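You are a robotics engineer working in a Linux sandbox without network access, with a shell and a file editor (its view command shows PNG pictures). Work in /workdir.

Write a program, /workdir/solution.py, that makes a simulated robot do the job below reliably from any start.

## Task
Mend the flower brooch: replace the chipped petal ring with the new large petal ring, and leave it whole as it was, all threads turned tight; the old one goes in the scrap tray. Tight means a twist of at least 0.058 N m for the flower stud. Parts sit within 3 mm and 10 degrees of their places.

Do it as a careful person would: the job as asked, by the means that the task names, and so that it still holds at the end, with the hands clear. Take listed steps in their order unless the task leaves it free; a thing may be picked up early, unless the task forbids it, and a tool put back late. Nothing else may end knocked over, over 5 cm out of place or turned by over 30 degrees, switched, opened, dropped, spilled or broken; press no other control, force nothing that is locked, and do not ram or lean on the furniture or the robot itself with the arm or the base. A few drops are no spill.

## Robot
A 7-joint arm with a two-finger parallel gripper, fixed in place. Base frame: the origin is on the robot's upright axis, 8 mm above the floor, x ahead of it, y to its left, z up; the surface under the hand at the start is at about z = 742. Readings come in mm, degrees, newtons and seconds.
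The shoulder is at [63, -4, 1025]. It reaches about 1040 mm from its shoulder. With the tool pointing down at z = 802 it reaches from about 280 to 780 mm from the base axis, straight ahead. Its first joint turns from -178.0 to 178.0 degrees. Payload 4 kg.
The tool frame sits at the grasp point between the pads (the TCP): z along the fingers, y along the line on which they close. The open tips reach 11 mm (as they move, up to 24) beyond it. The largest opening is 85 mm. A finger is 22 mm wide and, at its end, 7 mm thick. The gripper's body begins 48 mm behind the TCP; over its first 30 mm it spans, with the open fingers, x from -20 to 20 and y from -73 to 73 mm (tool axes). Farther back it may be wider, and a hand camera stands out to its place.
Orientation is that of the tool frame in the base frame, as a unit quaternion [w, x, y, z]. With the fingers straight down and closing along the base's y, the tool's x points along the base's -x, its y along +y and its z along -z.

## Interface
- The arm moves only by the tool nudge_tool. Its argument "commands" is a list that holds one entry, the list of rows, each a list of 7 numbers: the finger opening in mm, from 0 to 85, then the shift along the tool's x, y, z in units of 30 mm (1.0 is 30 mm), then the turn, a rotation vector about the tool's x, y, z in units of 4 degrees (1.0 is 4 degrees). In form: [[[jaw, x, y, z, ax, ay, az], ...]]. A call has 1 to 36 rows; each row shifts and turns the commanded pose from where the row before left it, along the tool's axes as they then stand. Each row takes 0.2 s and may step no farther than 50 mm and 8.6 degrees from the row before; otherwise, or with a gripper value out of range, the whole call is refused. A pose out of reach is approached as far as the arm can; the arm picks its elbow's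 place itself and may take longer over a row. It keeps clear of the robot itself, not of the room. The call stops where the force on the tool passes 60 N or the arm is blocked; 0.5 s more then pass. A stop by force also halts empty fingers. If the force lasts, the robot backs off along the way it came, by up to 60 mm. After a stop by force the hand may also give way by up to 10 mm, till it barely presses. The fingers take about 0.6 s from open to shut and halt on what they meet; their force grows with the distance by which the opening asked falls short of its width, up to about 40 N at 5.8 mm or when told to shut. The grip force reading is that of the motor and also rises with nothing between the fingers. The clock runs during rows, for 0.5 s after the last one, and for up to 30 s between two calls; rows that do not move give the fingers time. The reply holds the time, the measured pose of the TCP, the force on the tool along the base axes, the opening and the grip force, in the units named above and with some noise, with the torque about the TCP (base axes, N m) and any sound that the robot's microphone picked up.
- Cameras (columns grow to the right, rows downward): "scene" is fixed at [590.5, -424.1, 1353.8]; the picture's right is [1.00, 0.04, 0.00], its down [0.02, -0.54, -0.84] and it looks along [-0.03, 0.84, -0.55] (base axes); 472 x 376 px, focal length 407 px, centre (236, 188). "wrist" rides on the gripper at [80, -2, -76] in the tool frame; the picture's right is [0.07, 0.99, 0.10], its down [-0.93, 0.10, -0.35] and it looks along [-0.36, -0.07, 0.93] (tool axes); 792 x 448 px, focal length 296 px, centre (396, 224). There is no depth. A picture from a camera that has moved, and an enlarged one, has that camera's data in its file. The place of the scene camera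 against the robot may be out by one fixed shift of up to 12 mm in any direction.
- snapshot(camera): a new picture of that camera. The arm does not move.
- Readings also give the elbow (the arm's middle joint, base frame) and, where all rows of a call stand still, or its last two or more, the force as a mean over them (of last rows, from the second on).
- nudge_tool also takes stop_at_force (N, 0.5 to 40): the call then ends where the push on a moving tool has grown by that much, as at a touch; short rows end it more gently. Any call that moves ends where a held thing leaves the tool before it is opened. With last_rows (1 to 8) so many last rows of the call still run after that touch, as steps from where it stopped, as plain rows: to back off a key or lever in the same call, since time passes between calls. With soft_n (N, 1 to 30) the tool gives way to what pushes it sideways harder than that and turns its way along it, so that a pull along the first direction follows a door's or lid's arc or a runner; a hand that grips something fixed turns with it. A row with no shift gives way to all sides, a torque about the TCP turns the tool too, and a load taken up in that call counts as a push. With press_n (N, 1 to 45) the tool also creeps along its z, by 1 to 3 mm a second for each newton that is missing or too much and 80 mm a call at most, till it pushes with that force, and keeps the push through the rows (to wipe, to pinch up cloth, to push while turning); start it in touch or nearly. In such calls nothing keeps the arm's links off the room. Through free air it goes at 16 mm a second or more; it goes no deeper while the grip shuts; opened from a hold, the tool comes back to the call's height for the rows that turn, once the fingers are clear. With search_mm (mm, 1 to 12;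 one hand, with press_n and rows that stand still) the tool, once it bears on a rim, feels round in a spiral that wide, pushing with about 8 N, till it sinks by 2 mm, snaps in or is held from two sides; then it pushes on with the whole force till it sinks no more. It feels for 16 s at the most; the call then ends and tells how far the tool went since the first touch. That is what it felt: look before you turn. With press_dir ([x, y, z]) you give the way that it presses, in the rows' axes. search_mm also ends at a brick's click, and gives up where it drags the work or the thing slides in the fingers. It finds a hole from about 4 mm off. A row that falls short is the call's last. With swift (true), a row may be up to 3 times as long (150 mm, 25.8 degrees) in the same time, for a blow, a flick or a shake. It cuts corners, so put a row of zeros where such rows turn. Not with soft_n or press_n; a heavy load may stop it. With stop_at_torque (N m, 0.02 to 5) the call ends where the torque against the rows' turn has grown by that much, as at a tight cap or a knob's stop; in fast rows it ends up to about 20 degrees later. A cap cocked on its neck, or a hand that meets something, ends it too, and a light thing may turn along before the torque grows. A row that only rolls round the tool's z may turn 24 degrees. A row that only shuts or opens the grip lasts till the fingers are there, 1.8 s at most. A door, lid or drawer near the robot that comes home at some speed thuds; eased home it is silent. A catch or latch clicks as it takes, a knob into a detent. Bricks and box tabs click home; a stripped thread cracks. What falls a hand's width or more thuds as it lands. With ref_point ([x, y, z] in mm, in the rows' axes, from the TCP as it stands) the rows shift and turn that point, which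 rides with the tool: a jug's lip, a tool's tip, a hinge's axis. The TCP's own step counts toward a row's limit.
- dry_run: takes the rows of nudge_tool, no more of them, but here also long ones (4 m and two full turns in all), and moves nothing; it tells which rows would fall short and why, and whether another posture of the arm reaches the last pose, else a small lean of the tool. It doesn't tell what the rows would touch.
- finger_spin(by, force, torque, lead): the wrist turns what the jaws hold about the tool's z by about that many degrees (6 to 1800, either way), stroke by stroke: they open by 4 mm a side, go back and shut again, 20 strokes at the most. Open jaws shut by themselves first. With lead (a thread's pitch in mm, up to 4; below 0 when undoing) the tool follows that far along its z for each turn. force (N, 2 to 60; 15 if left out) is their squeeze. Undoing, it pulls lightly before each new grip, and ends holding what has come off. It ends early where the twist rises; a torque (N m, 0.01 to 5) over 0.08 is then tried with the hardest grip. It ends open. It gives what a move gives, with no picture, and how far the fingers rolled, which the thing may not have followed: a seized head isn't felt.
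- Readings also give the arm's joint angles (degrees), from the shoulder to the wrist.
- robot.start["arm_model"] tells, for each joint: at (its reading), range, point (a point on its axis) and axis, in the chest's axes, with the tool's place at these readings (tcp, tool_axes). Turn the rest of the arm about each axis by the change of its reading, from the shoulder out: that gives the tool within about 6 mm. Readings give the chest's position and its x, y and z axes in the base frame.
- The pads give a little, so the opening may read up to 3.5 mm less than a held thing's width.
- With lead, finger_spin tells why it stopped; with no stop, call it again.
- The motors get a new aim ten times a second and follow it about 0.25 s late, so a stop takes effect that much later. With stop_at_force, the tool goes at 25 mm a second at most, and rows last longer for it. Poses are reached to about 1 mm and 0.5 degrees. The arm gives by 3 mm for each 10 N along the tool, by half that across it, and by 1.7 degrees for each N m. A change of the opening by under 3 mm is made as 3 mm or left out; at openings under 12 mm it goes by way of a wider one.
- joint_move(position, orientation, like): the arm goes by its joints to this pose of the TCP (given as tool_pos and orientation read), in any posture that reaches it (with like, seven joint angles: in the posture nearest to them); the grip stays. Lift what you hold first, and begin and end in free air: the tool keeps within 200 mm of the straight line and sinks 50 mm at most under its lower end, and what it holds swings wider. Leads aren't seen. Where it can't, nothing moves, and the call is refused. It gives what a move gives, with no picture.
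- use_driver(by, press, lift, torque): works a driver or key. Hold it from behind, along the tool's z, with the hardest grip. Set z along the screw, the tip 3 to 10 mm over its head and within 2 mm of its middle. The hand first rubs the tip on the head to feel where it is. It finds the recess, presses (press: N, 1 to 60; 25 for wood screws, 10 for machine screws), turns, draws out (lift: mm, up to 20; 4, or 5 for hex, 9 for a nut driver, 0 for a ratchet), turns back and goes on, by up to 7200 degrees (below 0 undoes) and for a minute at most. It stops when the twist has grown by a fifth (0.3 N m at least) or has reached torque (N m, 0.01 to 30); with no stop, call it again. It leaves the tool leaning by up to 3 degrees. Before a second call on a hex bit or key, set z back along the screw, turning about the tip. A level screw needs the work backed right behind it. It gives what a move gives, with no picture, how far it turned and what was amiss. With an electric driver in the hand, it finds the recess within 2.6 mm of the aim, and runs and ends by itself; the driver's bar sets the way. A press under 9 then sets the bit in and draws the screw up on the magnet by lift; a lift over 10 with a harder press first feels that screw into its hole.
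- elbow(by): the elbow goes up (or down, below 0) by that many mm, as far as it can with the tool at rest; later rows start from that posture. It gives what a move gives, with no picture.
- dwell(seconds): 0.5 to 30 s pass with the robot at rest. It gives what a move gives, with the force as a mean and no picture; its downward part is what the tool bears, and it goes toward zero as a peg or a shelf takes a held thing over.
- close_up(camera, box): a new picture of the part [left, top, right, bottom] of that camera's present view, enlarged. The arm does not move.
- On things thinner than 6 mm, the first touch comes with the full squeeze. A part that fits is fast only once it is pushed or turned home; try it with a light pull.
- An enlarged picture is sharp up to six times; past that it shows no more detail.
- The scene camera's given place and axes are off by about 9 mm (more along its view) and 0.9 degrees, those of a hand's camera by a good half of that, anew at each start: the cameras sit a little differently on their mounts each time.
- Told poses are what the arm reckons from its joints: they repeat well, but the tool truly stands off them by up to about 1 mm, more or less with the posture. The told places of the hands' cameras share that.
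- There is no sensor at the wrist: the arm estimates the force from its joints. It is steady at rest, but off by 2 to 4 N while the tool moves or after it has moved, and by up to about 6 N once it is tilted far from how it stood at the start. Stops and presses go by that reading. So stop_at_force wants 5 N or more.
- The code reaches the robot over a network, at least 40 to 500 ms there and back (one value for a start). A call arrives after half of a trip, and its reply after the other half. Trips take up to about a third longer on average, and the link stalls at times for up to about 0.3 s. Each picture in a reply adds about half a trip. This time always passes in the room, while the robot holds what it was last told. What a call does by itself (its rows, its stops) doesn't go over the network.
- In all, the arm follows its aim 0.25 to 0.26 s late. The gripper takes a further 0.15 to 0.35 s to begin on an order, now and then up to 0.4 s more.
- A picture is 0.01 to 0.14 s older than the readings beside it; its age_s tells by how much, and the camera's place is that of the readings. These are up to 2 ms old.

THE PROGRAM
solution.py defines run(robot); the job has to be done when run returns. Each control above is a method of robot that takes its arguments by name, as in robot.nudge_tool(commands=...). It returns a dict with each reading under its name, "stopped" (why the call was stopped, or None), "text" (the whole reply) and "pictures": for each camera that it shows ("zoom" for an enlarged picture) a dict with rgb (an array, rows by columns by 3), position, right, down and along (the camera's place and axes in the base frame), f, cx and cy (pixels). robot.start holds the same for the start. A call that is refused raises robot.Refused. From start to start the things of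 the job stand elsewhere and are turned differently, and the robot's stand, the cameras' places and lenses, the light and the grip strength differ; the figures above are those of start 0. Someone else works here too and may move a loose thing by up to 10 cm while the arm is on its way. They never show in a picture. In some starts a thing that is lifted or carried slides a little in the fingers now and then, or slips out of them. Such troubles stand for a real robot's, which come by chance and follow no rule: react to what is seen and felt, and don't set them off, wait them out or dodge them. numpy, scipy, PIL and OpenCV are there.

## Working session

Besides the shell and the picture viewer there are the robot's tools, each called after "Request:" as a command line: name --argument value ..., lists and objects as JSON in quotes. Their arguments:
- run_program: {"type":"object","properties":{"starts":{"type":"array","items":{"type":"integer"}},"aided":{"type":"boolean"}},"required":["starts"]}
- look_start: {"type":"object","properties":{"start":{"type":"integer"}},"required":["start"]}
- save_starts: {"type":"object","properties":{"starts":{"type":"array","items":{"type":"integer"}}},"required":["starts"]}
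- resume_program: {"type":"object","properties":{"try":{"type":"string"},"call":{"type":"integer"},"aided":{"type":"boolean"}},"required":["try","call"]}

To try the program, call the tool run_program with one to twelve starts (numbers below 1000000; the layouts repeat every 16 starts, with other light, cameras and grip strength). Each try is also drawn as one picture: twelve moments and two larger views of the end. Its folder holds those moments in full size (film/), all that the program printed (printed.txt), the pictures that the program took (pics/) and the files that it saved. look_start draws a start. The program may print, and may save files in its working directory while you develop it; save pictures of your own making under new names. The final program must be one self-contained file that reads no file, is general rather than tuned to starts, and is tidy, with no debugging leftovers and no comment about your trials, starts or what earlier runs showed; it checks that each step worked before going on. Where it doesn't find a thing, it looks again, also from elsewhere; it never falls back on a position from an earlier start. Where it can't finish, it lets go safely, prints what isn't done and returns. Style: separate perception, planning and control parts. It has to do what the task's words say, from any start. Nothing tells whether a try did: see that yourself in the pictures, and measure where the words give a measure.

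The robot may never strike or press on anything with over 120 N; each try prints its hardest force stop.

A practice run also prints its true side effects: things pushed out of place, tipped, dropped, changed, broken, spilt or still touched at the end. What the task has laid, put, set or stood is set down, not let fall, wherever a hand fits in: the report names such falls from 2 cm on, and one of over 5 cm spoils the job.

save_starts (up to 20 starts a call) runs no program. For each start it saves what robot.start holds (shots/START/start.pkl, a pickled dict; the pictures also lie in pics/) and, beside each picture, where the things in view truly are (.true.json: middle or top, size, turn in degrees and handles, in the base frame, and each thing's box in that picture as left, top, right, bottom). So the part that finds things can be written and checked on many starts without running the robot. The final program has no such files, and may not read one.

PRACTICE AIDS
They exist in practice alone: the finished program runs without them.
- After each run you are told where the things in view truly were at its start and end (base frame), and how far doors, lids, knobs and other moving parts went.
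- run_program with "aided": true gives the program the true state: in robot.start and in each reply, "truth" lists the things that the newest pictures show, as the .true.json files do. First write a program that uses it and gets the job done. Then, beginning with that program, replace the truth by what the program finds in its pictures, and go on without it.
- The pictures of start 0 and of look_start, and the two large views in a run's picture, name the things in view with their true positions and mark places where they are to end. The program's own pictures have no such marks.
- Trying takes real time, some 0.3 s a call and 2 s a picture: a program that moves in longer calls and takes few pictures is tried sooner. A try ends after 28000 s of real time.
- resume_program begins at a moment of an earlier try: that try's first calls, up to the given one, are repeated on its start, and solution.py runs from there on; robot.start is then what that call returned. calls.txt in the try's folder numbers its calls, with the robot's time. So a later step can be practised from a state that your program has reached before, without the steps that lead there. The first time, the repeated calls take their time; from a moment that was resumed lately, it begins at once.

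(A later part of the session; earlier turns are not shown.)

View /workdir/pics/m.png

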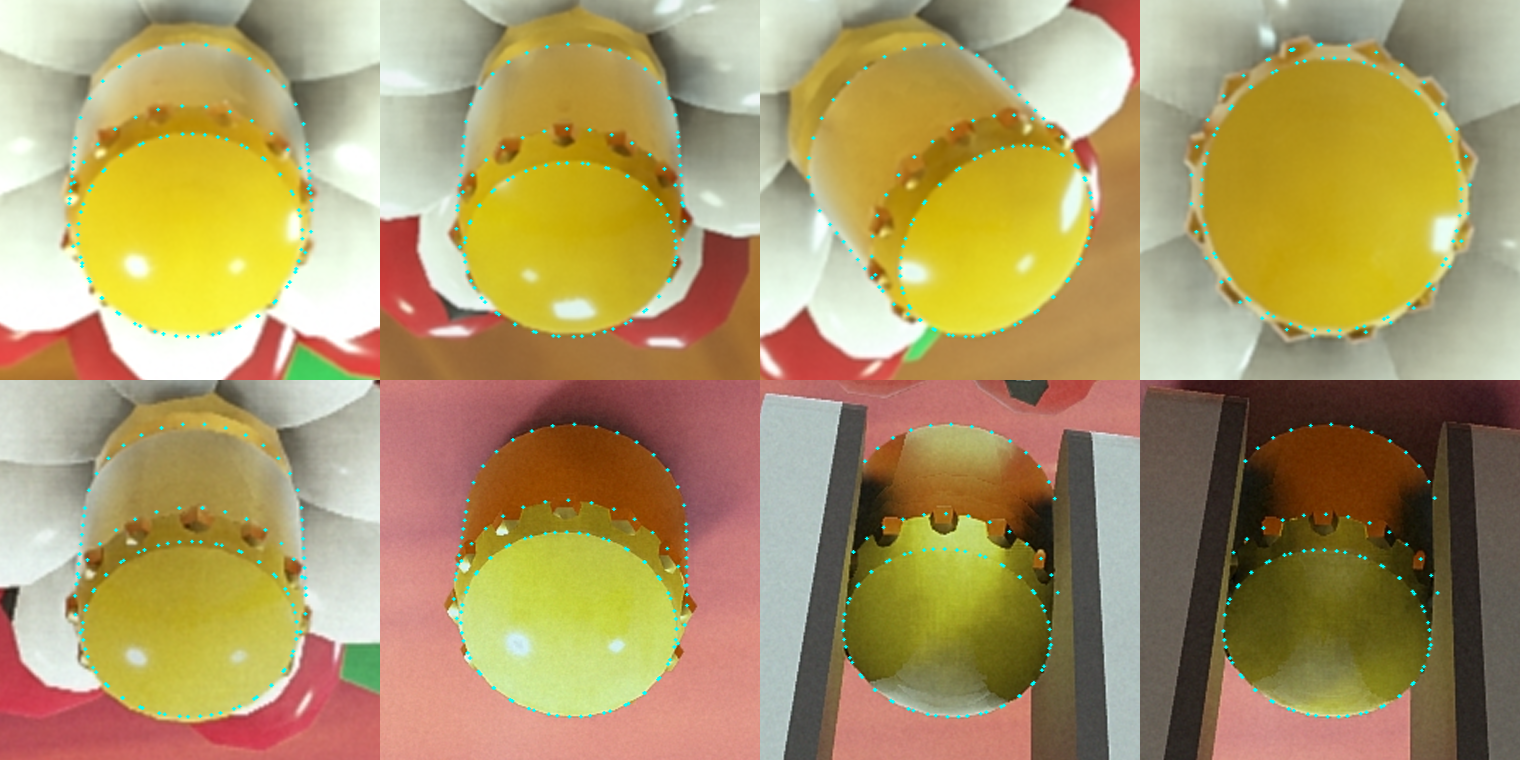

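View /workdir/pics/m2.png

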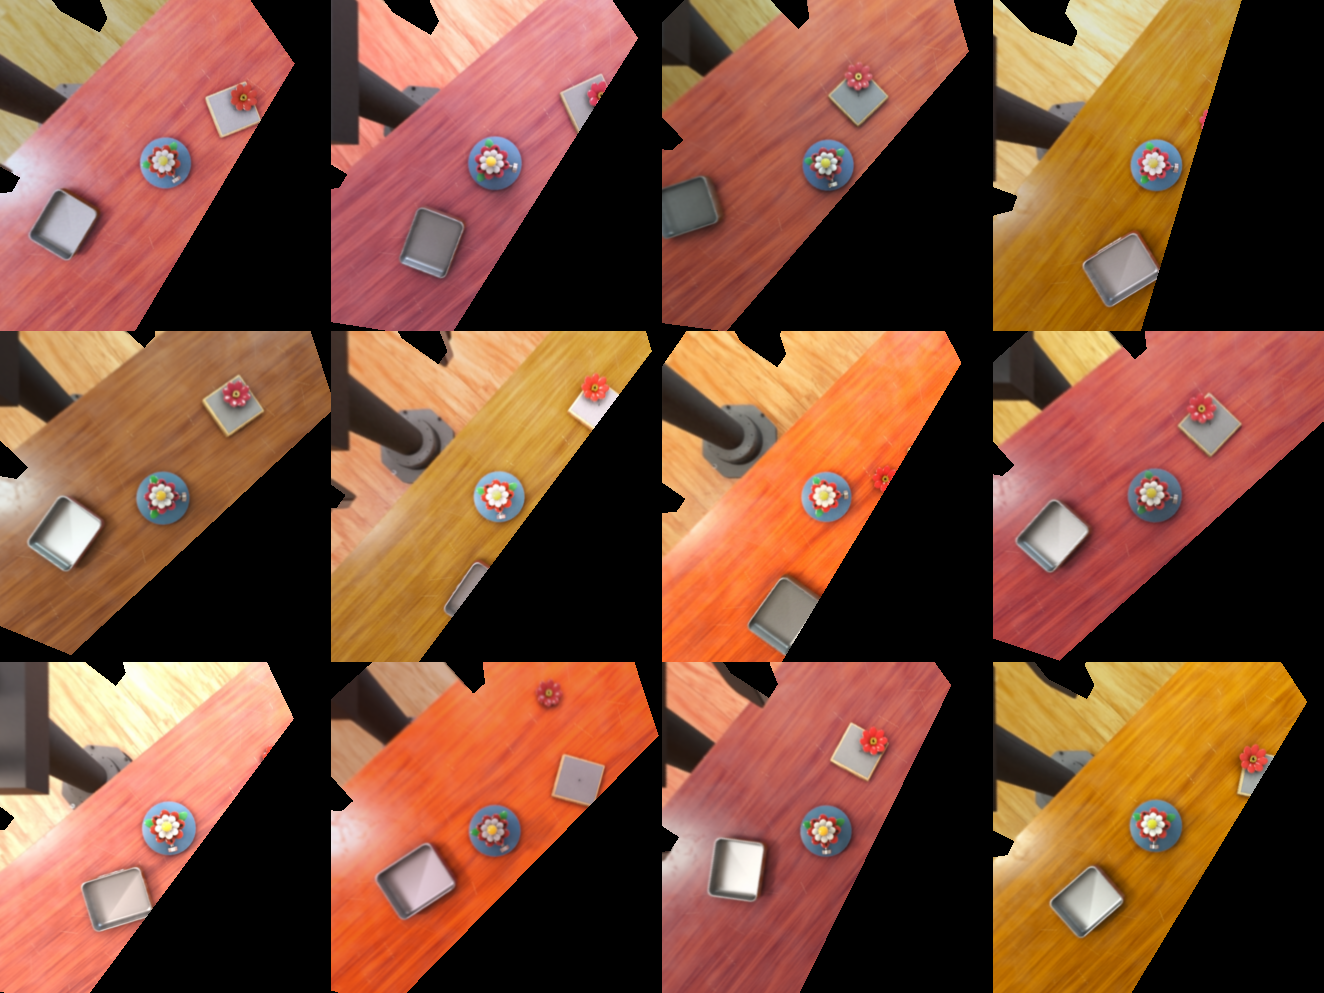

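```bash
cd /workdir && ls -la . src dev && for f in src/*.py; do echo "=== $f"; cat $f; done
```

```text
.:
total 44
drwxr-xr-x  8 agent agent 4096 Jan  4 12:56 .
drwxr-xr-x 22 root  root  4096 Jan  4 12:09 ..
drwxr-xr-x  2 agent agent 4096 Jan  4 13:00 dev
drwxr-xr-x  2 agent agent 4096 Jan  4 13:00 pics
drwxr-xr-x 19 agent agent 4096 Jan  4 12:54 runs
drwxr-xr-x 18 agent agent 4096 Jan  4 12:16 shots
-rw-r--r--  1 agent agent 5950 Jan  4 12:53 solution.py
drwxr-xr-x  2 agent agent 4096 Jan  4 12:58 src
drwxr-xr-x  3 agent agent 4096 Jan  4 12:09 start0
-rw-r--r--  1 agent agent 1100 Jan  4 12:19 tab.py

dev:
total 68
drwxr-xr-x 2 agent agent 4096 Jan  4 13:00 .
drwxr-xr-x 8 agent agent 4096 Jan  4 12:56 ..
-rw-r--r-- 1 agent agent 4011 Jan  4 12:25 base.py
-rw-r--r-- 1 agent agent 1296 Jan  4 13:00 d1.py
-rw-r--r-- 1 agent agent 1165 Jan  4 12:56 f1.py
-rw-r--r-- 1 agent agent 1387 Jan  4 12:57 f2.py
-rw-r--r-- 1 agent agent 1656 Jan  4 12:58 f3.py
-rw-r--r-- 1 agent agent 3176 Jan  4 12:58 f4.py
-rw-r--r-- 1 agent agent 3717 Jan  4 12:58 f5.py
-rw-r--r-- 1 agent agent 2011 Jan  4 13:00 f6.py
-rw-r--r-- 1 agent agent  146 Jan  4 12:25 last.sh
-rw-r--r-- 1 agent agent  521 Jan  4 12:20 mont.py
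-rw-r--r-- 1 agent agent  536 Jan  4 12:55 pk.py
-rw-r--r-- 1 agent agent 3359 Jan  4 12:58 shapefit.py
-rw-r--r-- 1 agent agent 1570 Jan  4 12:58 x1.pkl
-rw-r--r-- 1 agent agent 2061 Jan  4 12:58 x2.pkl
-rw-r--r-- 1 agent agent 4007 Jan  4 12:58 x3.pkl

src:
total 32
drwxr-xr-x 2 agent agent 4096 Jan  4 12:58 .
drwxr-xr-x 8 agent agent 4096 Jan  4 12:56 ..
-rw-r--r-- 1 agent agent  291 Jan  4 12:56 00_head.py
-rw-r--r-- 1 agent agent 1622 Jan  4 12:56 10_geom.py
-rw-r--r-- 1 agent agent 3753 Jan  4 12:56 20_solids.py
-rw-r--r-- 1 agent agent 3029 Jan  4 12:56 30_view.py
-rw-r--r-- 1 agent agent 7330 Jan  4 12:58 40_fit.py
=== src/00_head.py
"""Mend the flower brooch: swap its chipped petal ring for the new one.

Lengths are in mm, angles in degrees, and places in the base frame unless said otherwise.
"""
import math
from dataclasses import dataclass

import cv2
import numpy as np
from scipy.spatial.transform import Rotation


=== src/10_geom.py
# --------------------------------------------------------------------------- geometry

UP = np.array([0.0, 0.0, 1.0])


def unit(v):
    return v / np.maximum(np.linalg.norm(v, axis=-1, keepdims=True), 1e-9)


def wrap(angle, period=360.0):
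    return (angle + period / 2) % period - period / 2


def heading(angle):
    return np.array([math.cos(math.radians(angle)), math.sin(math.radians(angle)), 0.0])


def bearing(v):
    return math.degrees(math.atan2(v[1], v[0]))


def at_height(point, z):
    return np.array([point[0], point[1], z], float)


def level_distance(a, b):
    return np.linalg.norm((np.asarray(a) - np.asarray(b))[..., :2], axis=-1)


def turn(vector):
    """Rotation matrix of a rotation vector in degrees."""
    return cv2.Rodrigues(np.radians(np.asarray(vector, float)))[0]


def turn_vector(matrix):
    return Rotation.from_matrix(matrix).as_rotvec(degrees=True)


@dataclass
class Pose:
    """A frame: its origin and its axes (columns) in the parent frame."""
    p: np.ndarray
    R: np.ndarray

    def __matmul__(self, other):
        return Pose(self.p + self.R @ other.p, self.R @ other.R)

    def inverse(self):
        return Pose(-self.R.T @ self.p, self.R.T)

    def apply(self, points):
        return np.asarray(points) @ self.R.T + self.p

    def shifted(self, by):
        return Pose(self.p + by, self.R)

    @property
    def tilt(self):
        return math.degrees(math.acos(np.clip(self.R[2, 2], -1, 1)))

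    @property
    def yaw(self):
        return bearing(self.R[:, 0])


def upright(point, yaw=0.0):
    return Pose(np.array(point, float), turn([0, 0, yaw]))


=== src/20_solids.py
# --------------------------------------------------------------------------- perception: shapes
# Every piece gives its contour as seen from an eye (points and tangents) and tells which
# points it hides from that eye.

def circle_points(count):
    angles = (np.arange(count) + 0.5) * 2 * np.pi / count
    return np.cos(angles)[:, None], np.sin(angles)[:, None]


class Lobe:
    """An ellipsoid that points away from the z axis: a petal, a leaf or a dome."""

    def __init__(self, angle, radius, height, rise, half_axes, count=28):
        self.centre = radius * heading(angle) + height * UP
        self.stretch = turn([0, 0, angle]) @ turn([0, -rise, 0]) @ np.diag(half_axes)
        self.shrink = np.linalg.inv(self.stretch)
        self.count = count

    def contour(self, eye):
        e = self.shrink @ (eye - self.centre)
        u = unit(np.cross(e, [1.0, 0.01, 0.0]))
        v = np.cross(unit(e), u)
        cos, sin = circle_points(self.count)
        points = e / (e @ e) + math.sqrt(1 - 1 / (e @ e)) * (cos * u + sin * v)
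        return points @ self.stretch.T + self.centre, (cos * v - sin * u) @ self.stretch.T

    def hides(self, points, eye):
        start = (points - self.centre) @ self.shrink.T
        ray = unit((eye - points) @ self.shrink.T)
        nearest = start + np.maximum(-np.sum(start * ray, 1), 0)[:, None] * ray
        return np.sum(nearest ** 2, 1) < 0.98


class Rim:
    """A level circle round the z axis."""

    def __init__(self, radius, height, count=32):
        cos, sin = circle_points(count)
        self.points = np.hstack([radius * cos, radius * sin, np.full_like(cos, height)])
        self.tangents = np.hstack([-sin, cos, 0 * cos])

    def contour(self, eye):
        return self.points, self.tangents

    def hides(self, points, eye):
        return np.zeros(len(points), bool)


class Frame(Rim):
    """The straight sides of a level rectangle."""

    def __init__(self, length, width, height, count=20):
        steps = np.linspace(-0.8, 0.8, count)[:, None]
        sides = [(heading(a), heading(a + 90)) for a in (0, 90, 180, 270)]
        square = np.vstack([out + steps * along for out, along in sides])
        self.points = square * [length / 2, width / 2, 0] + height * UP
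        self.tangents = np.vstack([np.tile(along, (count, 1)) for _, along in sides])


class Barrel:
    """A cylinder round the z axis; its contour is its two sides."""

    def __init__(self, radius, low, high, count=0):
        self.radius, self.low, self.high, self.count = radius, low, high, count

    def contour(self, eye):
        spread = math.degrees(math.acos(min(1.0, self.radius / max(math.hypot(*eye[:2]), 1e-6))))
        heights = np.linspace(self.low, self.high, self.count + 2)[1:-1, None] * UP
        points = np.vstack([self.radius * heading(bearing(eye) + s) + heights for s in (-spread, spread)])
        return points, np.tile(UP, (len(points), 1))

    def hides(self, points, eye):
        ray = eye - points + 1e-9
        span = np.sort((np.array([self.low + 0.05, self.high - 0.05]) - points[:, 2:]) / ray[:, 2:], axis=1)
        along = -np.sum(points[:, :2] * ray[:, :2], 1) / np.sum(ray[:, :2] ** 2, 1)
        along = np.clip(along, np.maximum(span[:, 0], 0), span[:, 1])
        gap = np.linalg.norm(points[:, :2] + along[:, None] * ray[:, :2], axis=1)
        return (span[:, 1] > 0) & (gap < self.radius - 0.05)


def outline(shape, eye, cover=()):
    """The contour of a shape (a list of pieces) that neither it nor `cover` hides."""
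    points, tangents = (np.vstack(a) for a in zip(*(piece.contour(eye) for piece in shape)))
    hidden = np.any([piece.hides(points, eye) for piece in (*shape, *cover)], axis=0)
    return points[~hidden], unit(tangents[~hidden])


=== src/30_view.py
# --------------------------------------------------------------------------- perception: pictures

class View:
    """A picture with its camera; for the wrist camera also the hand as it then stood."""

    def __init__(self, picture, correction=None, tool=None, opening=0.0):
        self.rgb = np.ascontiguousarray(picture["rgb"], np.uint8)
        self.f = picture["f"]
        self.centre = np.array([picture["cx"], picture["cy"]]) - 0.5
        axes = np.array([picture[k] for k in ("right", "down", "along")], float).T
        self.told = Pose(np.array(picture["position"], float), Rotation.from_matrix(axes).as_matrix())
        self.camera = self.told @ correction if correction else self.told
        self.tool, self.opening = tool, opening
        lab = cv2.cvtColor(self.rgb.astype(np.float32) / 255, cv2.COLOR_RGB2Lab)
        self.lab = cv2.GaussianBlur(lab, (0, 0), 0.9)

    def project(self, points, camera=None):
        local = (camera or self.camera).inverse().apply(points)
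        return self.f * local[..., :2] / np.maximum(local[..., 2:], 1e-3) + self.centre

    def on_level(self, pixel, z):
        ray = self.camera.R @ np.append((np.asarray(pixel) - self.centre) / self.f, 1)
        return self.camera.p + ray * (z - self.camera.p[2]) / ray[2]

    def pixels_per_mm(self, point):
        return self.f / max(self.camera.inverse().apply(point)[2], 1.0)

    def colours(self, pixels):
        grid = np.asarray(pixels, np.float32).reshape(len(pixels), -1, 2)
        values = cv2.remap(self.lab, grid, None, cv2.INTER_LINEAR, borderMode=cv2.BORDER_REPLICATE)
        return values.reshape(*np.shape(pixels)[:-1], 3)

    def sees(self, points):
        """Which points lie in the picture and not behind a finger."""
        pixels = self.project(points)
        seen = np.all((pixels > 2) & (pixels < np.array(self.rgb.shape[1::-1]) - 3), axis=-1)
        if self.tool is not None:
            to_tool = self.tool.inverse()
            eye = to_tool.apply(self.camera.p)
            rays = to_tool.apply(points) - eye + 1e-9
            for low, high in hand_boxes(self.opening):
                a, b = (low - eye) / rays, (high - eye) / rays
                enter, leave = np.minimum(a, b).max(-1), np.maximum(a, b).min(-1)
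                seen &= (enter > leave) | (enter > 1) | (leave < 0)
        return seen


def tip_reach(opening):
    """How far the finger tips stand beyond the TCP."""
    return math.sqrt(57.5 ** 2 - (opening / 2 - 5.5) ** 2) - 33.0


def hand_boxes(opening):
    """Boxes in the tool frame round the pads, the finger links and the gripper's body."""
    half, tip = opening / 2, tip_reach(opening)
    boxes = [([-38, -45, -150], [38, 45, -48])]
    for near, far, width, front in ((half - 0.3, half + 8, 11.7, tip + 0.7), (half + 3, half + 20, 14, tip - 13),
                                    (half + 3, 75, 20, tip - 36)):
        boxes += [([-width, near, -60], [width, far, front]), ([-width, -far, -60], [width, -near, front])]
    return np.array(boxes, float)


=== src/40_fit.py
class Map:
    """A view laid flat on a level plane: a square round `middle`, `step` mm to a cell."""

    def __init__(self, view, middle, radius, step):
        self.step, half = step, int(radius / step)
        x, y = np.meshgrid(*[np.arange(-half, half + 1) * step] * 2)
        self.points = middle + np.stack([x, y, 0 * x], -1)
        self.seen = view.sees(self.points)
        smooth = cv2.GaussianBlur(view.lab, (0, 0), min(0.4 * step * view.pixels_per_mm(middle), 5))
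        self.lab = cv2.remap(smooth, view.project(self.points).astype(np.float32), None, cv2.INTER_LINEAR,
                             borderMode=cv2.BORDER_REPLICATE)


def edge_field(lab, seen, spread):
    """Edge directions as doubled angles (cos, sin); their length is near 1 at every clear edge."""
    gx, gy = (cv2.Sobel(lab, cv2.CV_32F, *order, scale=1 / 8) for order in ((1, 0), (0, 1)))
    cos, sin, power = (cv2.GaussianBlur(a.sum(2), (0, 0), spread)
                       for a in (gx * gx - gy * gy, 2 * gx * gy, gx * gx + gy * gy))
    floor = 4 * np.median(power[seen]) + 0.1 if seen.any() else 1.0
    return (np.stack([cos, sin], -1) * (seen / (power + floor))[..., None]).astype(np.float32)


def doubled_normals(tangents):
    x, y = unit(tangents).T
    return np.stack([y * y - x * x, -2 * x * y], -1)


@dataclass
class Model:
    """A shape at its present size, with the pieces of other things that stand in front of it."""
    shape: list
    size: float = 1.0
    cover: tuple = ()

    def contour(self, view, pose):
        """The visible contour in the model's own frame."""
        points, tangents = outline(self.shape, pose.inverse().apply(view.camera.p) / self.size, self.cover)
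        seen = view.sees(pose.apply(points * self.size))
        return points[seen] * self.size, tangents[seen]


def search(view, model, poses, radius, step=0.6, count=1):
    """Slides each pose sideways by up to `radius`; gives the best places as (score, pose)."""
    found, maps = [], {}
    for pose in poses:
        eye = view.camera.p
        points, tangents = outline(model.shape, pose.inverse().apply(eye) / model.size, model.cover)
        points = pose.apply(points * model.size)
        z = 3 * round(points[:, 2].mean() / 3)
        flat, ahead = (eye + (p - eye) * (z - eye[2]) / (p - eye)[:, 2:] for p in (points, points + tangents @ pose.R.T))
        cells = np.round((flat - pose.p)[:, :2] / step).astype(int)
        half = np.abs(cells).max()
        key = (*pose.p[:2], z)
        if key not in maps:
            plane = Map(view, at_height(pose.p, z), radius + half * step, step)
            maps[key] = plane, edge_field(plane.lab, plane.seen, 1.0), level_distance(plane.points, pose.p) < radius
        plane, field, allowed = maps[key]
        kernel = np.zeros((2 * half + 1, 2 * half + 1, 2), np.float32)
        np.add.at(kernel, (cells[:, 1] + half, cells[:, 0] + half), doubled_normals((ahead - flat)[:, :2]) / len(cells))
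        scores = allowed * sum(cv2.filter2D(field[..., k], -1, kernel[..., k], borderType=cv2.BORDER_CONSTANT)
                               for k in (0, 1))
        for _ in range(count):
            row, column = np.unravel_index(scores.argmax(), scores.shape)
            found.append((scores[row, column], Pose(at_height(plane.points[row, column], pose.p[2]), pose.R)))
            cv2.circle(scores, (int(column), int(row)), int(15 / step), 0, -1)
    best = []
    for score, pose in sorted(found, key=lambda hit: -hit[0]):
        if len(best) < count and all(level_distance(pose.p, other.p) > 15 for _, other in best):
            best.append((score, pose))
    return best


def nearest_edges(view, points, tangents, reach):
    """Looks across the contour for edges: their pixels, normals (mm per pixel) and weights."""
    pixels = view.project(points)
    along = unit(view.project(points + 0.1 * tangents) - pixels)
    across = along[:, ::-1] * [1, -1]
    density = view.pixels_per_mm(points.mean(0))
    span = max(3, round(reach * density))
    steps = np.arange(-span - 2, span + 3)
    lines = pixels[:, None] + steps[:, None] * across[:, None]
    profiles = np.mean([view.colours(lines + s * density * along[:, None]) for s in (-0.3, 0, 0.3)], axis=0)
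    slope = np.linalg.norm(profiles[:, 2:] - profiles[:, :-2], axis=2) / 2
    before, middle, after = slope[:, :-2], slope[:, 1:-1], slope[:, 2:]
    merit = middle * (middle >= np.maximum(before, after)) * np.exp(-(steps[2:-2] / span) ** 2)
    pick = np.arange(len(points)), merit.argmax(1)
    shift = 0.5 * (before - after)[pick] / np.minimum((before + after - 2 * middle)[pick], -1e-6)
    offsets = steps[2:-2][pick[1]] + np.clip(shift, -0.5, 0.5)
    return pixels + offsets[:, None] * across, across / density, merit[pick] ** 2 / (merit[pick] ** 2 + 3)


def adjust(sightings, place, spreads, reaches, start=None):
    """Finds the numbers that lay models on the edges in their views.

    `sightings` holds (view, model) pairs; place(numbers, i) gives the camera, the pose and the
    change of size for sighting i; `spreads` tells how far from 0 each number may lie.
    """
    numbers = np.zeros(len(spreads)) if start is None else np.array(start, float)
    for reach in reaches:
        normal = np.diag(1 / np.square(spreads))
        pull = normal @ numbers
        for i, (view, model) in enumerate(sightings):
            view.camera, pose, size = place(numbers, i)
            points, tangents = model.contour(view, pose)
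            if len(points) < 8:
                continue
            edges, across, weights = nearest_edges(view, pose.apply(points * size), tangents @ pose.R.T, reach)

            def misfit(trial):
                camera, pose, size = place(trial, i)
                return np.sum((view.project(pose.apply(points * size), camera) - edges) * across, 1)

            errors = misfit(numbers)
            slopes = np.array([(misfit(numbers + d) - errors) / 0.01 for d in 0.01 * np.eye(len(numbers))])
            weighted = slopes * weights / (1 + (errors / (0.3 * reach)) ** 2) / 0.25 ** 2
            normal, pull = normal + weighted @ slopes.T, pull + weighted @ errors
        numbers = numbers - np.linalg.solve(normal, pull)
    return numbers


def nudged(pose, numbers):
    """The pose shifted by numbers[:3] and turned about its origin by numbers[3:6]."""
    return Pose(pose.p + numbers[:3], turn(numbers[3:6]) @ pose.R)


def fit(views, model, pose, spreads, reaches=(2.5, 2.5, 1.5, 1.5, 1.0, 1.0, 0.7, 0.7)):
    """The pose near the given one at which the model fits all views."""
    numbers = adjust([(view, model) for view in views], lambda n, i: (views[i].camera, nudged(pose, n), 1.0),
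                     spreads, reaches)
    return nudged(pose, numbers)


def agreement(view, model, pose):
    """From 0 to 1: how much of the model's contour lies along edges of the picture."""
    points, tangents = model.contour(view, pose)
    if len(points) < 20:
        return 0.0
    pixels = view.project(pose.apply(points))
    field = edge_field(view.lab, np.ones(view.lab.shape[:2], bool), max(0.7, 0.15 * view.pixels_per_mm(pose.p)))
    columns, rows = np.round(pixels).astype(int).T
    wanted = doubled_normals(view.project(pose.apply(points + 0.1 * tangents)) - pixels)
    return float(np.mean(np.sum(field[rows, columns] * wanted, 1)))
```

```bash
cd /workdir && for f in dev/base.py dev/shapefit.py dev/d1.py dev/last.sh dev/pk.py dev/mont.py; do echo "=== $f"; cat $f; done; echo; cat solution.py | tail -120
```

```text
=== dev/base.py
import json, math, pickle
import numpy as np, cv2
from scipy.spatial.transform import Rotation as Rot
np.set_printoptions(precision=2, suppress=True, linewidth=200)

def down(yaw, tilt=0.0):
    R0 = np.diag([-1.0, 1.0, -1.0])
    return Rot.from_euler('z', yaw, degrees=True).as_matrix() @ R0 @ Rot.from_euler('y', tilt, degrees=True).as_matrix()

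def quat2R(q):
    return Rot.from_quat([q[1], q[2], q[3], q[0]]).as_matrix()

def tip(w): return 11 + math.sqrt(57.5**2 - (w/2-5.5)**2) - 44

def proj(pic, P):
    d = np.asarray(P, float) - pic['position']
    z = d @ pic['along']
    return np.stack([pic['cx'] + pic['f'] * (d @ pic['right']) / z, pic['cy'] + pic['f'] * (d @ pic['down']) / z], -1)

class Arm:
    def __init__(self, robot):
        self.robot = robot
        self.truth = {}
        self.take(robot.start)
        if 'tool_pos' not in robot.start: self.take(robot.dwell(seconds=0.5))
        self.jaw = min(85.0, self.w)
        self.sync()
        self.n = 0
        pic = self.take(robot.snapshot(camera='wrist'))['pictures']['wrist']
        self.cam = dict(position=self.R.T @ (pic['position'] - self.p), f=pic['f'], cx=pic['cx'], cy=pic['cy'], **{k: self.R.T @ pic[k] for k in ['right', 'down', 'along']})
    def sync(self):
        self.cp, self.cR = self.p.copy(), self.R.copy()
    def take(self, r):
        if 'tool_pos' in r:
            self.r = r
            self.p = np.array(r['tool_pos'], float); self.R = quat2R(r['orientation']); self.w = r['grip_width']
        for x in r.get('truth') or []: self.truth[x['name']] = x
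        return r
    def log(self, tag):
        r = self.r
        print(tag, r['time'], 'p', self.p, 'err', self.p - self.cp, np.degrees(Rot.from_matrix(self.R @ self.cR.T).as_rotvec()), 'F', r['ft_force'], 'T', r['torque'], 'w', r['grip_width'], r['gripper_force'], r['stopped'])
    def tr(self, *names):
        for n in names:
            t = self.truth[n]; print('   TRUE', n, t['centre'], t['yaw'], t['tilt'], t['foot_top_z'])
    def jmove(self, p, R, j7=0):
        az = math.degrees(math.atan2(p[1], p[0] - 60)); q = Rot.from_matrix(R).as_quat()
        self.take(self.robot.joint_move(position=list(map(float, p)), orientation=[q[3], q[0], q[1], q[2]], like=[az, 40, 0, 70, 0, 70, j7]))
        self.cp, self.cR = np.array(p, float), R.copy(); self.log('jmove')
    def go(self, p=None, R=None, jaw=None, step=45, turn=8, settle=1, **kw):
        R = self.cR if R is None else R
        p = self.cp if p is None else np.array(p, float)
        if jaw is not None: self.jaw = jaw
        rv = Rot.from_matrix(self.cR.T @ R).as_rotvec()
        n = max(1, math.ceil(np.linalg.norm(p - self.cp) / step), math.ceil(np.degrees(np.linalg.norm(rv)) / turn))
        rows = []; Rc = self.cR.copy()
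        for i in range(n):
            rows.append([float(self.jaw), *(Rc.T @ (p - self.cp) / n / 30).tolist(), *(np.degrees(rv) / n / 4).tolist()])
            Rc = Rc @ Rot.from_rotvec(rv / n).as_matrix()
        rows += [[self.jaw, 0, 0, 0, 0, 0, 0]] * settle
        for i in range(0, len(rows), 36):
            r = self.take(self.robot.nudge_tool(commands=[rows[i:i + 36]], **kw))
            if r['stopped']: break
        self.cp, self.cR = p.copy(), R.copy()
        self.log('go')
        if r['stopped'] or 'press_n' in kw: self.sync()
        return r
    def spin(self, **kw):
        r = self.take(self.robot.finger_spin(**kw)); self.sync(); self.log('spin %s' % kw)
        print('    ', r['text'].split('chest axes')[-1].split('\n')[1:], r['joint angles'])
        return r
    def zoom(self, P, half, name):
        u, v = proj(self.cam, self.R.T @ (np.asarray(P) - self.p))
        box = [int(u - half), int(v - half), int(u + half), int(v + half)]
        z = self.take(self.robot.close_up(camera='wrist', box=box))
        self.n += 1
        pickle.dump(dict(pic=z['pictures']['zoom'], p=self.p, R=self.R, w=self.w, truth=dict(self.truth), q=self.r['joint angles']), open('v%03d_%s.pkl' % (self.n, name), 'wb'))
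        return z
=== dev/shapefit.py
import sys,glob,pickle
exec(''.join(open('/workdir/src/'+f).read() for f in ['00_head.py','10_geom.py','20_solids.py','30_view.py']))
from scipy.optimize import least_squares
np.set_printoptions(precision=2,suppress=True,linewidth=200)
def load(f):
    d=pickle.load(open(f,'rb')); v=View(d['pic'],None,Pose(d['p'],d['R']),d['w']); v.truth=d['truth']; v.name=f; return v
def edges(view,P,T,reach):
    uv=view.project(P); t=unit(view.project(P+0.1*T)-uv); n=t[:,::-1]*[1,-1]
    k=view.pixels_per_mm(P.mean(0)); r=max(3,int(reach*k))
    s=np.arange(-r-1,r+2)
    prof=np.mean([view.colours(uv[:,None]+s[None,:,None]*n[:,None]+j*t[:,None]) for j in(-1.5,0,1.5)],0)
    g=np.linalg.norm(prof[:,2:]-prof[:,:-2],axis=2)/2
    peak=(g[:,1:-1]>=g[:,2:])&(g[:,1:-1]>=g[:,:-2])
    sc=g[:,1:-1]*peak*np.exp(-(s[2:-2]/r)**2)
    i=sc.argmax(1)+1; a=np.arange(len(P))
    l,m,h=g[a,i-1],g[a,i],g[a,i+1]
    off=s[1:-1][i]+np.clip(0.5*(l-h)/np.minimum(l-2*m+h,-1e-6),-.5,.5)
    w=(sc.max(1)>0)*np.clip(m/3,0,1)
    return uv+off[:,None]*n,n/k,w
def cont(shape,eye): return [np.vstack(a) for a in zip(*(p.contour(eye) for p in shape))]
def solve(items,x,free,prior,reaches):
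    # items: (view, shapefn(x), posefn(x)->(pose,scale), corrfn(x), coverfn)
    for reach in reaches:
        M=[]
        for v,sf,pf,cf,cover in items:
            v.camera=v.told@cf(x); pose,s=pf(x); eye=pose.inverse().apply(v.camera.p)/s
            sh=sf(x); P,T=cont(sh,eye)
            ok=~np.any([p.hides(P,eye) for p in (*sh,*cover)],0)&v.sees(pose.apply(P*s))
            M.append((ok,)+edges(v,pose.apply(P[ok]*s),unit(T[ok])@pose.R.T,reach))
        def res(z,full=False):
            y=dict(x); y.update(zip(free,z)); out=[]
            for (v,sf,pf,cf,cover),(ok,uv,n,w) in zip(items,M):
                cam=v.told@cf(y); pose,s=pf(y); P,T=cont(sf(y),pose.inverse().apply(cam.p)/s)
                out.append(w*np.sum((v.project(pose.apply(P[ok]*s),cam)-uv)*n,1))
            if full: return out
            return np.concatenate(out+[[0.1*(y[k]-m)/sd for k,(m,sd) in prior.items()]])
        r=least_squares(res,[x[k] for k in free],loss='soft_l1' if reach>1 else 'cauchy',f_scale=reach/5,max_nfev=6,x_scale='jac')
        x.update(zip(free,r.x))
    print('med',np.array([np.median(abs(o)) for o in res(r.x,True)]))
    return x
def draw(items,x,name,nc=3,size=500):
    ims={}
    for v,sf,pf,cf,cover in items:
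        v.camera=v.told@cf(x); pose,s=pf(x); P,T=outline(sf(x),pose.inverse().apply(v.camera.p)/s,cover); P=pose.apply(P*s)
        ims.setdefault(v.name,[v,[]])[1].append(v.project(P[v.sees(P)]))
    out=[]
    for v,uv in ims.values():
        uv=np.vstack(uv); c=(uv.max(0)+uv.min(0))/2; k=size/1.3/np.ptp(uv,axis=0).max()
        A=np.array([[k,0,size/2-k*c[0]],[0,k,size/2-k*c[1]]]); im=cv2.warpAffine(v.rgb,A,(size,size),flags=cv2.INTER_CUBIC)
        for u in uv: cv2.circle(im,tuple(np.round((A@[*u,1])*16).astype(int)),20,(0,255,255),-1,cv2.LINE_AA,4)
        out.append(im)
    while len(out)%nc: out.append(out[0]*0)
    cv2.imwrite(name,np.vstack([np.hstack(out[i:i+nc]) for i in range(0,len(out),nc)])[...,::-1])
def petals(x,k): return [Lobe(45*i,x[k+'r'],x[k+'z'],x[k+'t'],[x[k+'a'],x[k+'b'],x[k+'c']]) for i in range(8)]
def corr(st): return lambda x: Pose(np.array([x[f'c{st}_{i}'] for i in range(3)]),turn([x[f'c{st}_{i}'] for i in range(3,6)]))
=== dev/d1.py
exec(open('/workdir/dev/shapefit.py').read()); exec(open('/workdir/src/40_fit.py').read())
import time
RING=[Lobe(45*i,15.93,6.2,18.8,[11.45,8.19,1.2]) for i in range(8)]+[Rim(5.95,9.05,24),Rim(2.35,8.1,12),Barrel(6.75,0,8.2)]
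out=[]
for st in range(12):
    v=load(glob.glob(f'/workdir/runs/007_start{st}/v001*')[0]); T=load(sorted(glob.glob(f'/workdir/runs/007_start{st}/v00[1-4]*'))[-1]).truth
    z=T['brooch vise']['foot_top_z'][0]; c=at_height(T['brooch vise']['centre'],z); sc=T['brooch vise']['size'][0]/100
    t0=time.time()
    for name,m,ps,step in (('brooch scrap',Model([Frame(113,94,21)]),[upright(c,a) for a in range(0,180,4)],2),('petal holder',Model([Frame(86,86,11)],sc),[upright(c,a) for a in range(0,90,4)],1.5),('large petal ring',Model(RING,sc),[upright(at_height(v.camera.p,z+h),a) for a in range(0,45,5) for h in (0,11)],1)):
        hs=search(v,m,ps,360,step,3); t=T.get(name); p=t.get('centre',t.get('top')) if t else [0,0,0]
        print(st,name,[(round(float(s),2),int(level_distance(h.p,p))) for s,h in hs],end=' | ')
    print(round(time.time()-t0,1))
    mp=Map(v,c,330,2.0); im=(cv2.cvtColor(mp.lab,cv2.COLOR_Lab2BGR)*255*mp.seen[...,None]).astype(np.uint8); out.append(im)
cv2.imwrite('/workdir/pics/m2.png',np.vstack([np.hstack(out[i:i+4]) for i in (0,4,8)]))
=== dev/last.sh
cd /workdir; d=$(ls -d runs/* | tail -1); echo $d; cut -c1-400 $d/printed.txt; python3 dev/mont.py pics/m.png ${1:-3} ${2:-0.7} $d/pics/*zoom.png
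=== dev/pk.py
import sys,pickle
from PIL import Image, ImageDraw
out=sys.argv[1]; nc=int(sys.argv[2]); sc=float(sys.argv[3]); fs=sys.argv[4:]
ims=[Image.fromarray(pickle.load(open(f,'rb'))['pic']['rgb']) for f in fs]
ims=[i.resize((int(i.width*sc),int(i.height*sc)),Image.LANCZOS) for i in ims]
w=max(i.width for i in ims);h=max(i.height for i in ims)
M=Image.new('RGB',(w*nc,h*((len(ims)+nc-1)//nc)))
for k,i in enumerate(ims):
    ImageDraw.Draw(i).text((2,2),fs[k].replace('runs/',''),fill=(0,255,255))
    M.paste(i,(k%nc*w,k//nc*h))
M.save(out)
=== dev/mont.py
import sys
from PIL import Image, ImageDraw
out=sys.argv[1]; nc=int(sys.argv[2]); sc=float(sys.argv[3]); fs=sys.argv[4:]
ims=[Image.open(f).convert('RGB') for f in fs]
ims=[i.resize((int(i.width*sc),int(i.height*sc)),Image.LANCZOS) for i in ims]
w=max(i.width for i in ims);h=max(i.height for i in ims)
M=Image.new('RGB',(w*nc,h*((len(ims)+nc-1)//nc)))
for k,i in enumerate(ims):
    ImageDraw.Draw(i).text((2,2),fs[k].replace('runs/','').replace('pics/',''),fill=(0,255,255))
    M.paste(i,(k%nc*w,k//nc*h))
M.save(out)

import json, math, pickle
import numpy as np, cv2
from scipy.spatial.transform import Rotation as Rot
np.set_printoptions(precision=2, suppress=True, linewidth=200)

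def down(yaw, tilt=0.0):
    R0 = np.diag([-1.0, 1.0, -1.0])
    return Rot.from_euler('z', yaw, degrees=True).as_matrix() @ R0 @ Rot.from_euler('y', tilt, degrees=True).as_matrix()

def quat2R(q):
    return Rot.from_quat([q[1], q[2], q[3], q[0]]).as_matrix()

def tip(w): return 11 + math.sqrt(57.5**2 - (w/2-5.5)**2) - 44

def proj(pic, P):
    d = np.asarray(P, float) - pic['position']
    z = d @ pic['along']
    return np.stack([pic['cx'] + pic['f'] * (d @ pic['right']) / z, pic['cy'] + pic['f'] * (d @ pic['down']) / z], -1)

class Arm:
    def __init__(self, robot):
        self.robot = robot
        self.truth = {}
        self.take(robot.start)
        if 'tool_pos' not in robot.start: self.take(robot.dwell(seconds=0.5))
        self.jaw = min(85.0, self.w)
        self.sync()
        self.n = 0
        pic = self.take(robot.snapshot(camera='wrist'))['pictures']['wrist']
        self.cam = dict(position=self.R.T @ (pic['position'] - self.p), f=pic['f'], cx=pic['cx'], cy=pic['cy'], **{k: self.R.T @ pic[k] for k in ['right', 'down', 'along']})
    def sync(self):
        self.cp, self.cR = self.p.copy(), self.R.copy()
    def take(self, r):
        if 'tool_pos' in r:
            self.r = r
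            self.p = np.array(r['tool_pos'], float); self.R = quat2R(r['orientation']); self.w = r['grip_width']
        for x in r.get('truth') or []: self.truth[x['name']] = x
        return r
    def log(self, tag):
        r = self.r
        print(tag, r['time'], 'p', self.p, 'err', self.p - self.cp, np.degrees(Rot.from_matrix(self.R @ self.cR.T).as_rotvec()), 'F', r['ft_force'], 'T', r['torque'], 'w', r['grip_width'], r['gripper_force'], r['stopped'])
    def tr(self, *names):
        for n in names:
            t = self.truth[n]; print('   TRUE', n, t['centre'], t['yaw'], t['tilt'], t['foot_top_z'])
    def jmove(self, p, R, j7=0):
        az = math.degrees(math.atan2(p[1], p[0] - 60)); q = Rot.from_matrix(R).as_quat()
        self.take(self.robot.joint_move(position=list(map(float, p)), orientation=[q[3], q[0], q[1], q[2]], like=[az, 40, 0, 70, 0, 70, j7]))
        self.cp, self.cR = np.array(p, float), R.copy(); self.log('jmove')
    def go(self, p=None, R=None, jaw=None, step=45, turn=8, settle=1, **kw):
        R = self.cR if R is None else R
        p = self.cp if p is None else np.array(p, float)
        if jaw is not None: self.jaw = jaw
        rv = Rot.from_matrix(self.cR.T @ R).as_rotvec()
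        n = max(1, math.ceil(np.linalg.norm(p - self.cp) / step), math.ceil(np.degrees(np.linalg.norm(rv)) / turn))
        rows = []; Rc = self.cR.copy()
        for i in range(n):
            rows.append([float(self.jaw), *(Rc.T @ (p - self.cp) / n / 30).tolist(), *(np.degrees(rv) / n / 4).tolist()])
            Rc = Rc @ Rot.from_rotvec(rv / n).as_matrix()
        rows += [[self.jaw, 0, 0, 0, 0, 0, 0]] * settle
        for i in range(0, len(rows), 36):
            r = self.take(self.robot.nudge_tool(commands=[rows[i:i + 36]], **kw))
            if r['stopped']: break
        self.cp, self.cR = p.copy(), R.copy()
        self.log('go')
        if r['stopped'] or 'press_n' in kw: self.sync()
        return r
    def spin(self, **kw):
        r = self.take(self.robot.finger_spin(**kw)); self.sync(); self.log('spin %s' % kw)
        print('    ', r['text'].split('chest axes')[-1].split('\n')[1:], r['joint angles'])
        return r
    def zoom(self, P, half, name):
        u, v = proj(self.cam, self.R.T @ (np.asarray(P) - self.p))
        box = [int(u - half), int(v - half), int(u + half), int(v + half)]
        z = self.take(self.robot.close_up(camera='wrist', box=box))
        self.n += 1
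        pickle.dump(dict(pic=z['pictures']['zoom'], p=self.p, R=self.R, w=self.w, truth=dict(self.truth), q=self.r['joint angles']), open('v%03d_%s.pkl' % (self.n, name), 'wb'))
        return z

def run(robot):
    a = Arm(robot); a.log=lambda t: None
    S,W,C,N,V='flower stud','small petal ring','chipped petal ring','large petal ring','brooch vise'
    def save(z,key,name):
        a.n+=1
        pickle.dump(dict(pic=z['pictures'][key], p=a.p, R=a.R, w=a.w, truth=dict(a.truth), q=a.r['joint angles']), open('v%03d_%s.pkl' % (a.n, name), 'wb'))
    s = np.array(a.truth[W]['centre'])
    az = math.degrees(math.atan2(s[1], s[0]-60)); out=np.array([math.cos(math.radians(az)),math.sin(math.radians(az)),0])
    Y=az-180
    a.jmove(s-60*out+[0,0,190],down(Y))
    print(a.r['joint angles'])
    save(a.take(robot.snapshot(camera='wrist')),'wrist','survey')
    for box in ([0,60,440,309],[352,60,792,309]):
        save(a.take(robot.close_up(camera='wrist',box=box)),'zoom','tile')
    a.zoom(s,50,'far')
    a.zoom(a.truth[N]['centre'],50,'nfar')
    a.go(s+[0,0,110],down(Y)); a.zoom(s,60,'cal')
    a.go(s+[0,0,50],down(Y+150)); a.zoom(s,75,'cal')
    a.go(s+[0,0,50],down(Y+70)); a.zoom(s,75,'cal')
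    a.go(s+[0,0,50],down(Y-110)); a.zoom(s,75,'cal')
    for t in (-25,25):
        R=down(Y)@Rot.from_euler('x',t,degrees=True).as_matrix()
        a.go(s-65*R[:,2],R,turn=4); a.zoom(s,75,'cal'); print(a.p-a.cp,a.r['joint angles'])
    a.go(s-70*out+[0,0,55],down(Y),turn=4); a.zoom(s,85,'cal')
    a.go(s+[0,0,50],down(Y)); a.zoom(s,75,'cal')
    print(a.r['joint angles'])
    t=np.array(a.truth['brooch scrap']['top'])
    a.go([t[0]-50*out[0],t[1]-50*out[1],s[2]+70],down(Y)); save(a.take(robot.snapshot(camera='wrist')),'wrist','tray')
    n=np.array(a.truth[N]['centre'])
    a.go([n[0]-60*out[0],n[1]-60*out[1],s[2]+70],down(Y)); save(a.take(robot.snapshot(camera='wrist')),'wrist','nwide')
    print(n,a.truth[N]['centre'])
    n=np.array(a.truth[N]['centre'])
    a.go(n-70*out+[0,0,60]); a.zoom(n,85,'new')
    a.go(n+[0,0,50]); a.zoom(n,80,'new')
    print(n,a.truth[N]['centre'], a.p-a.cp)
    a.go(n+[0,0,150])
```

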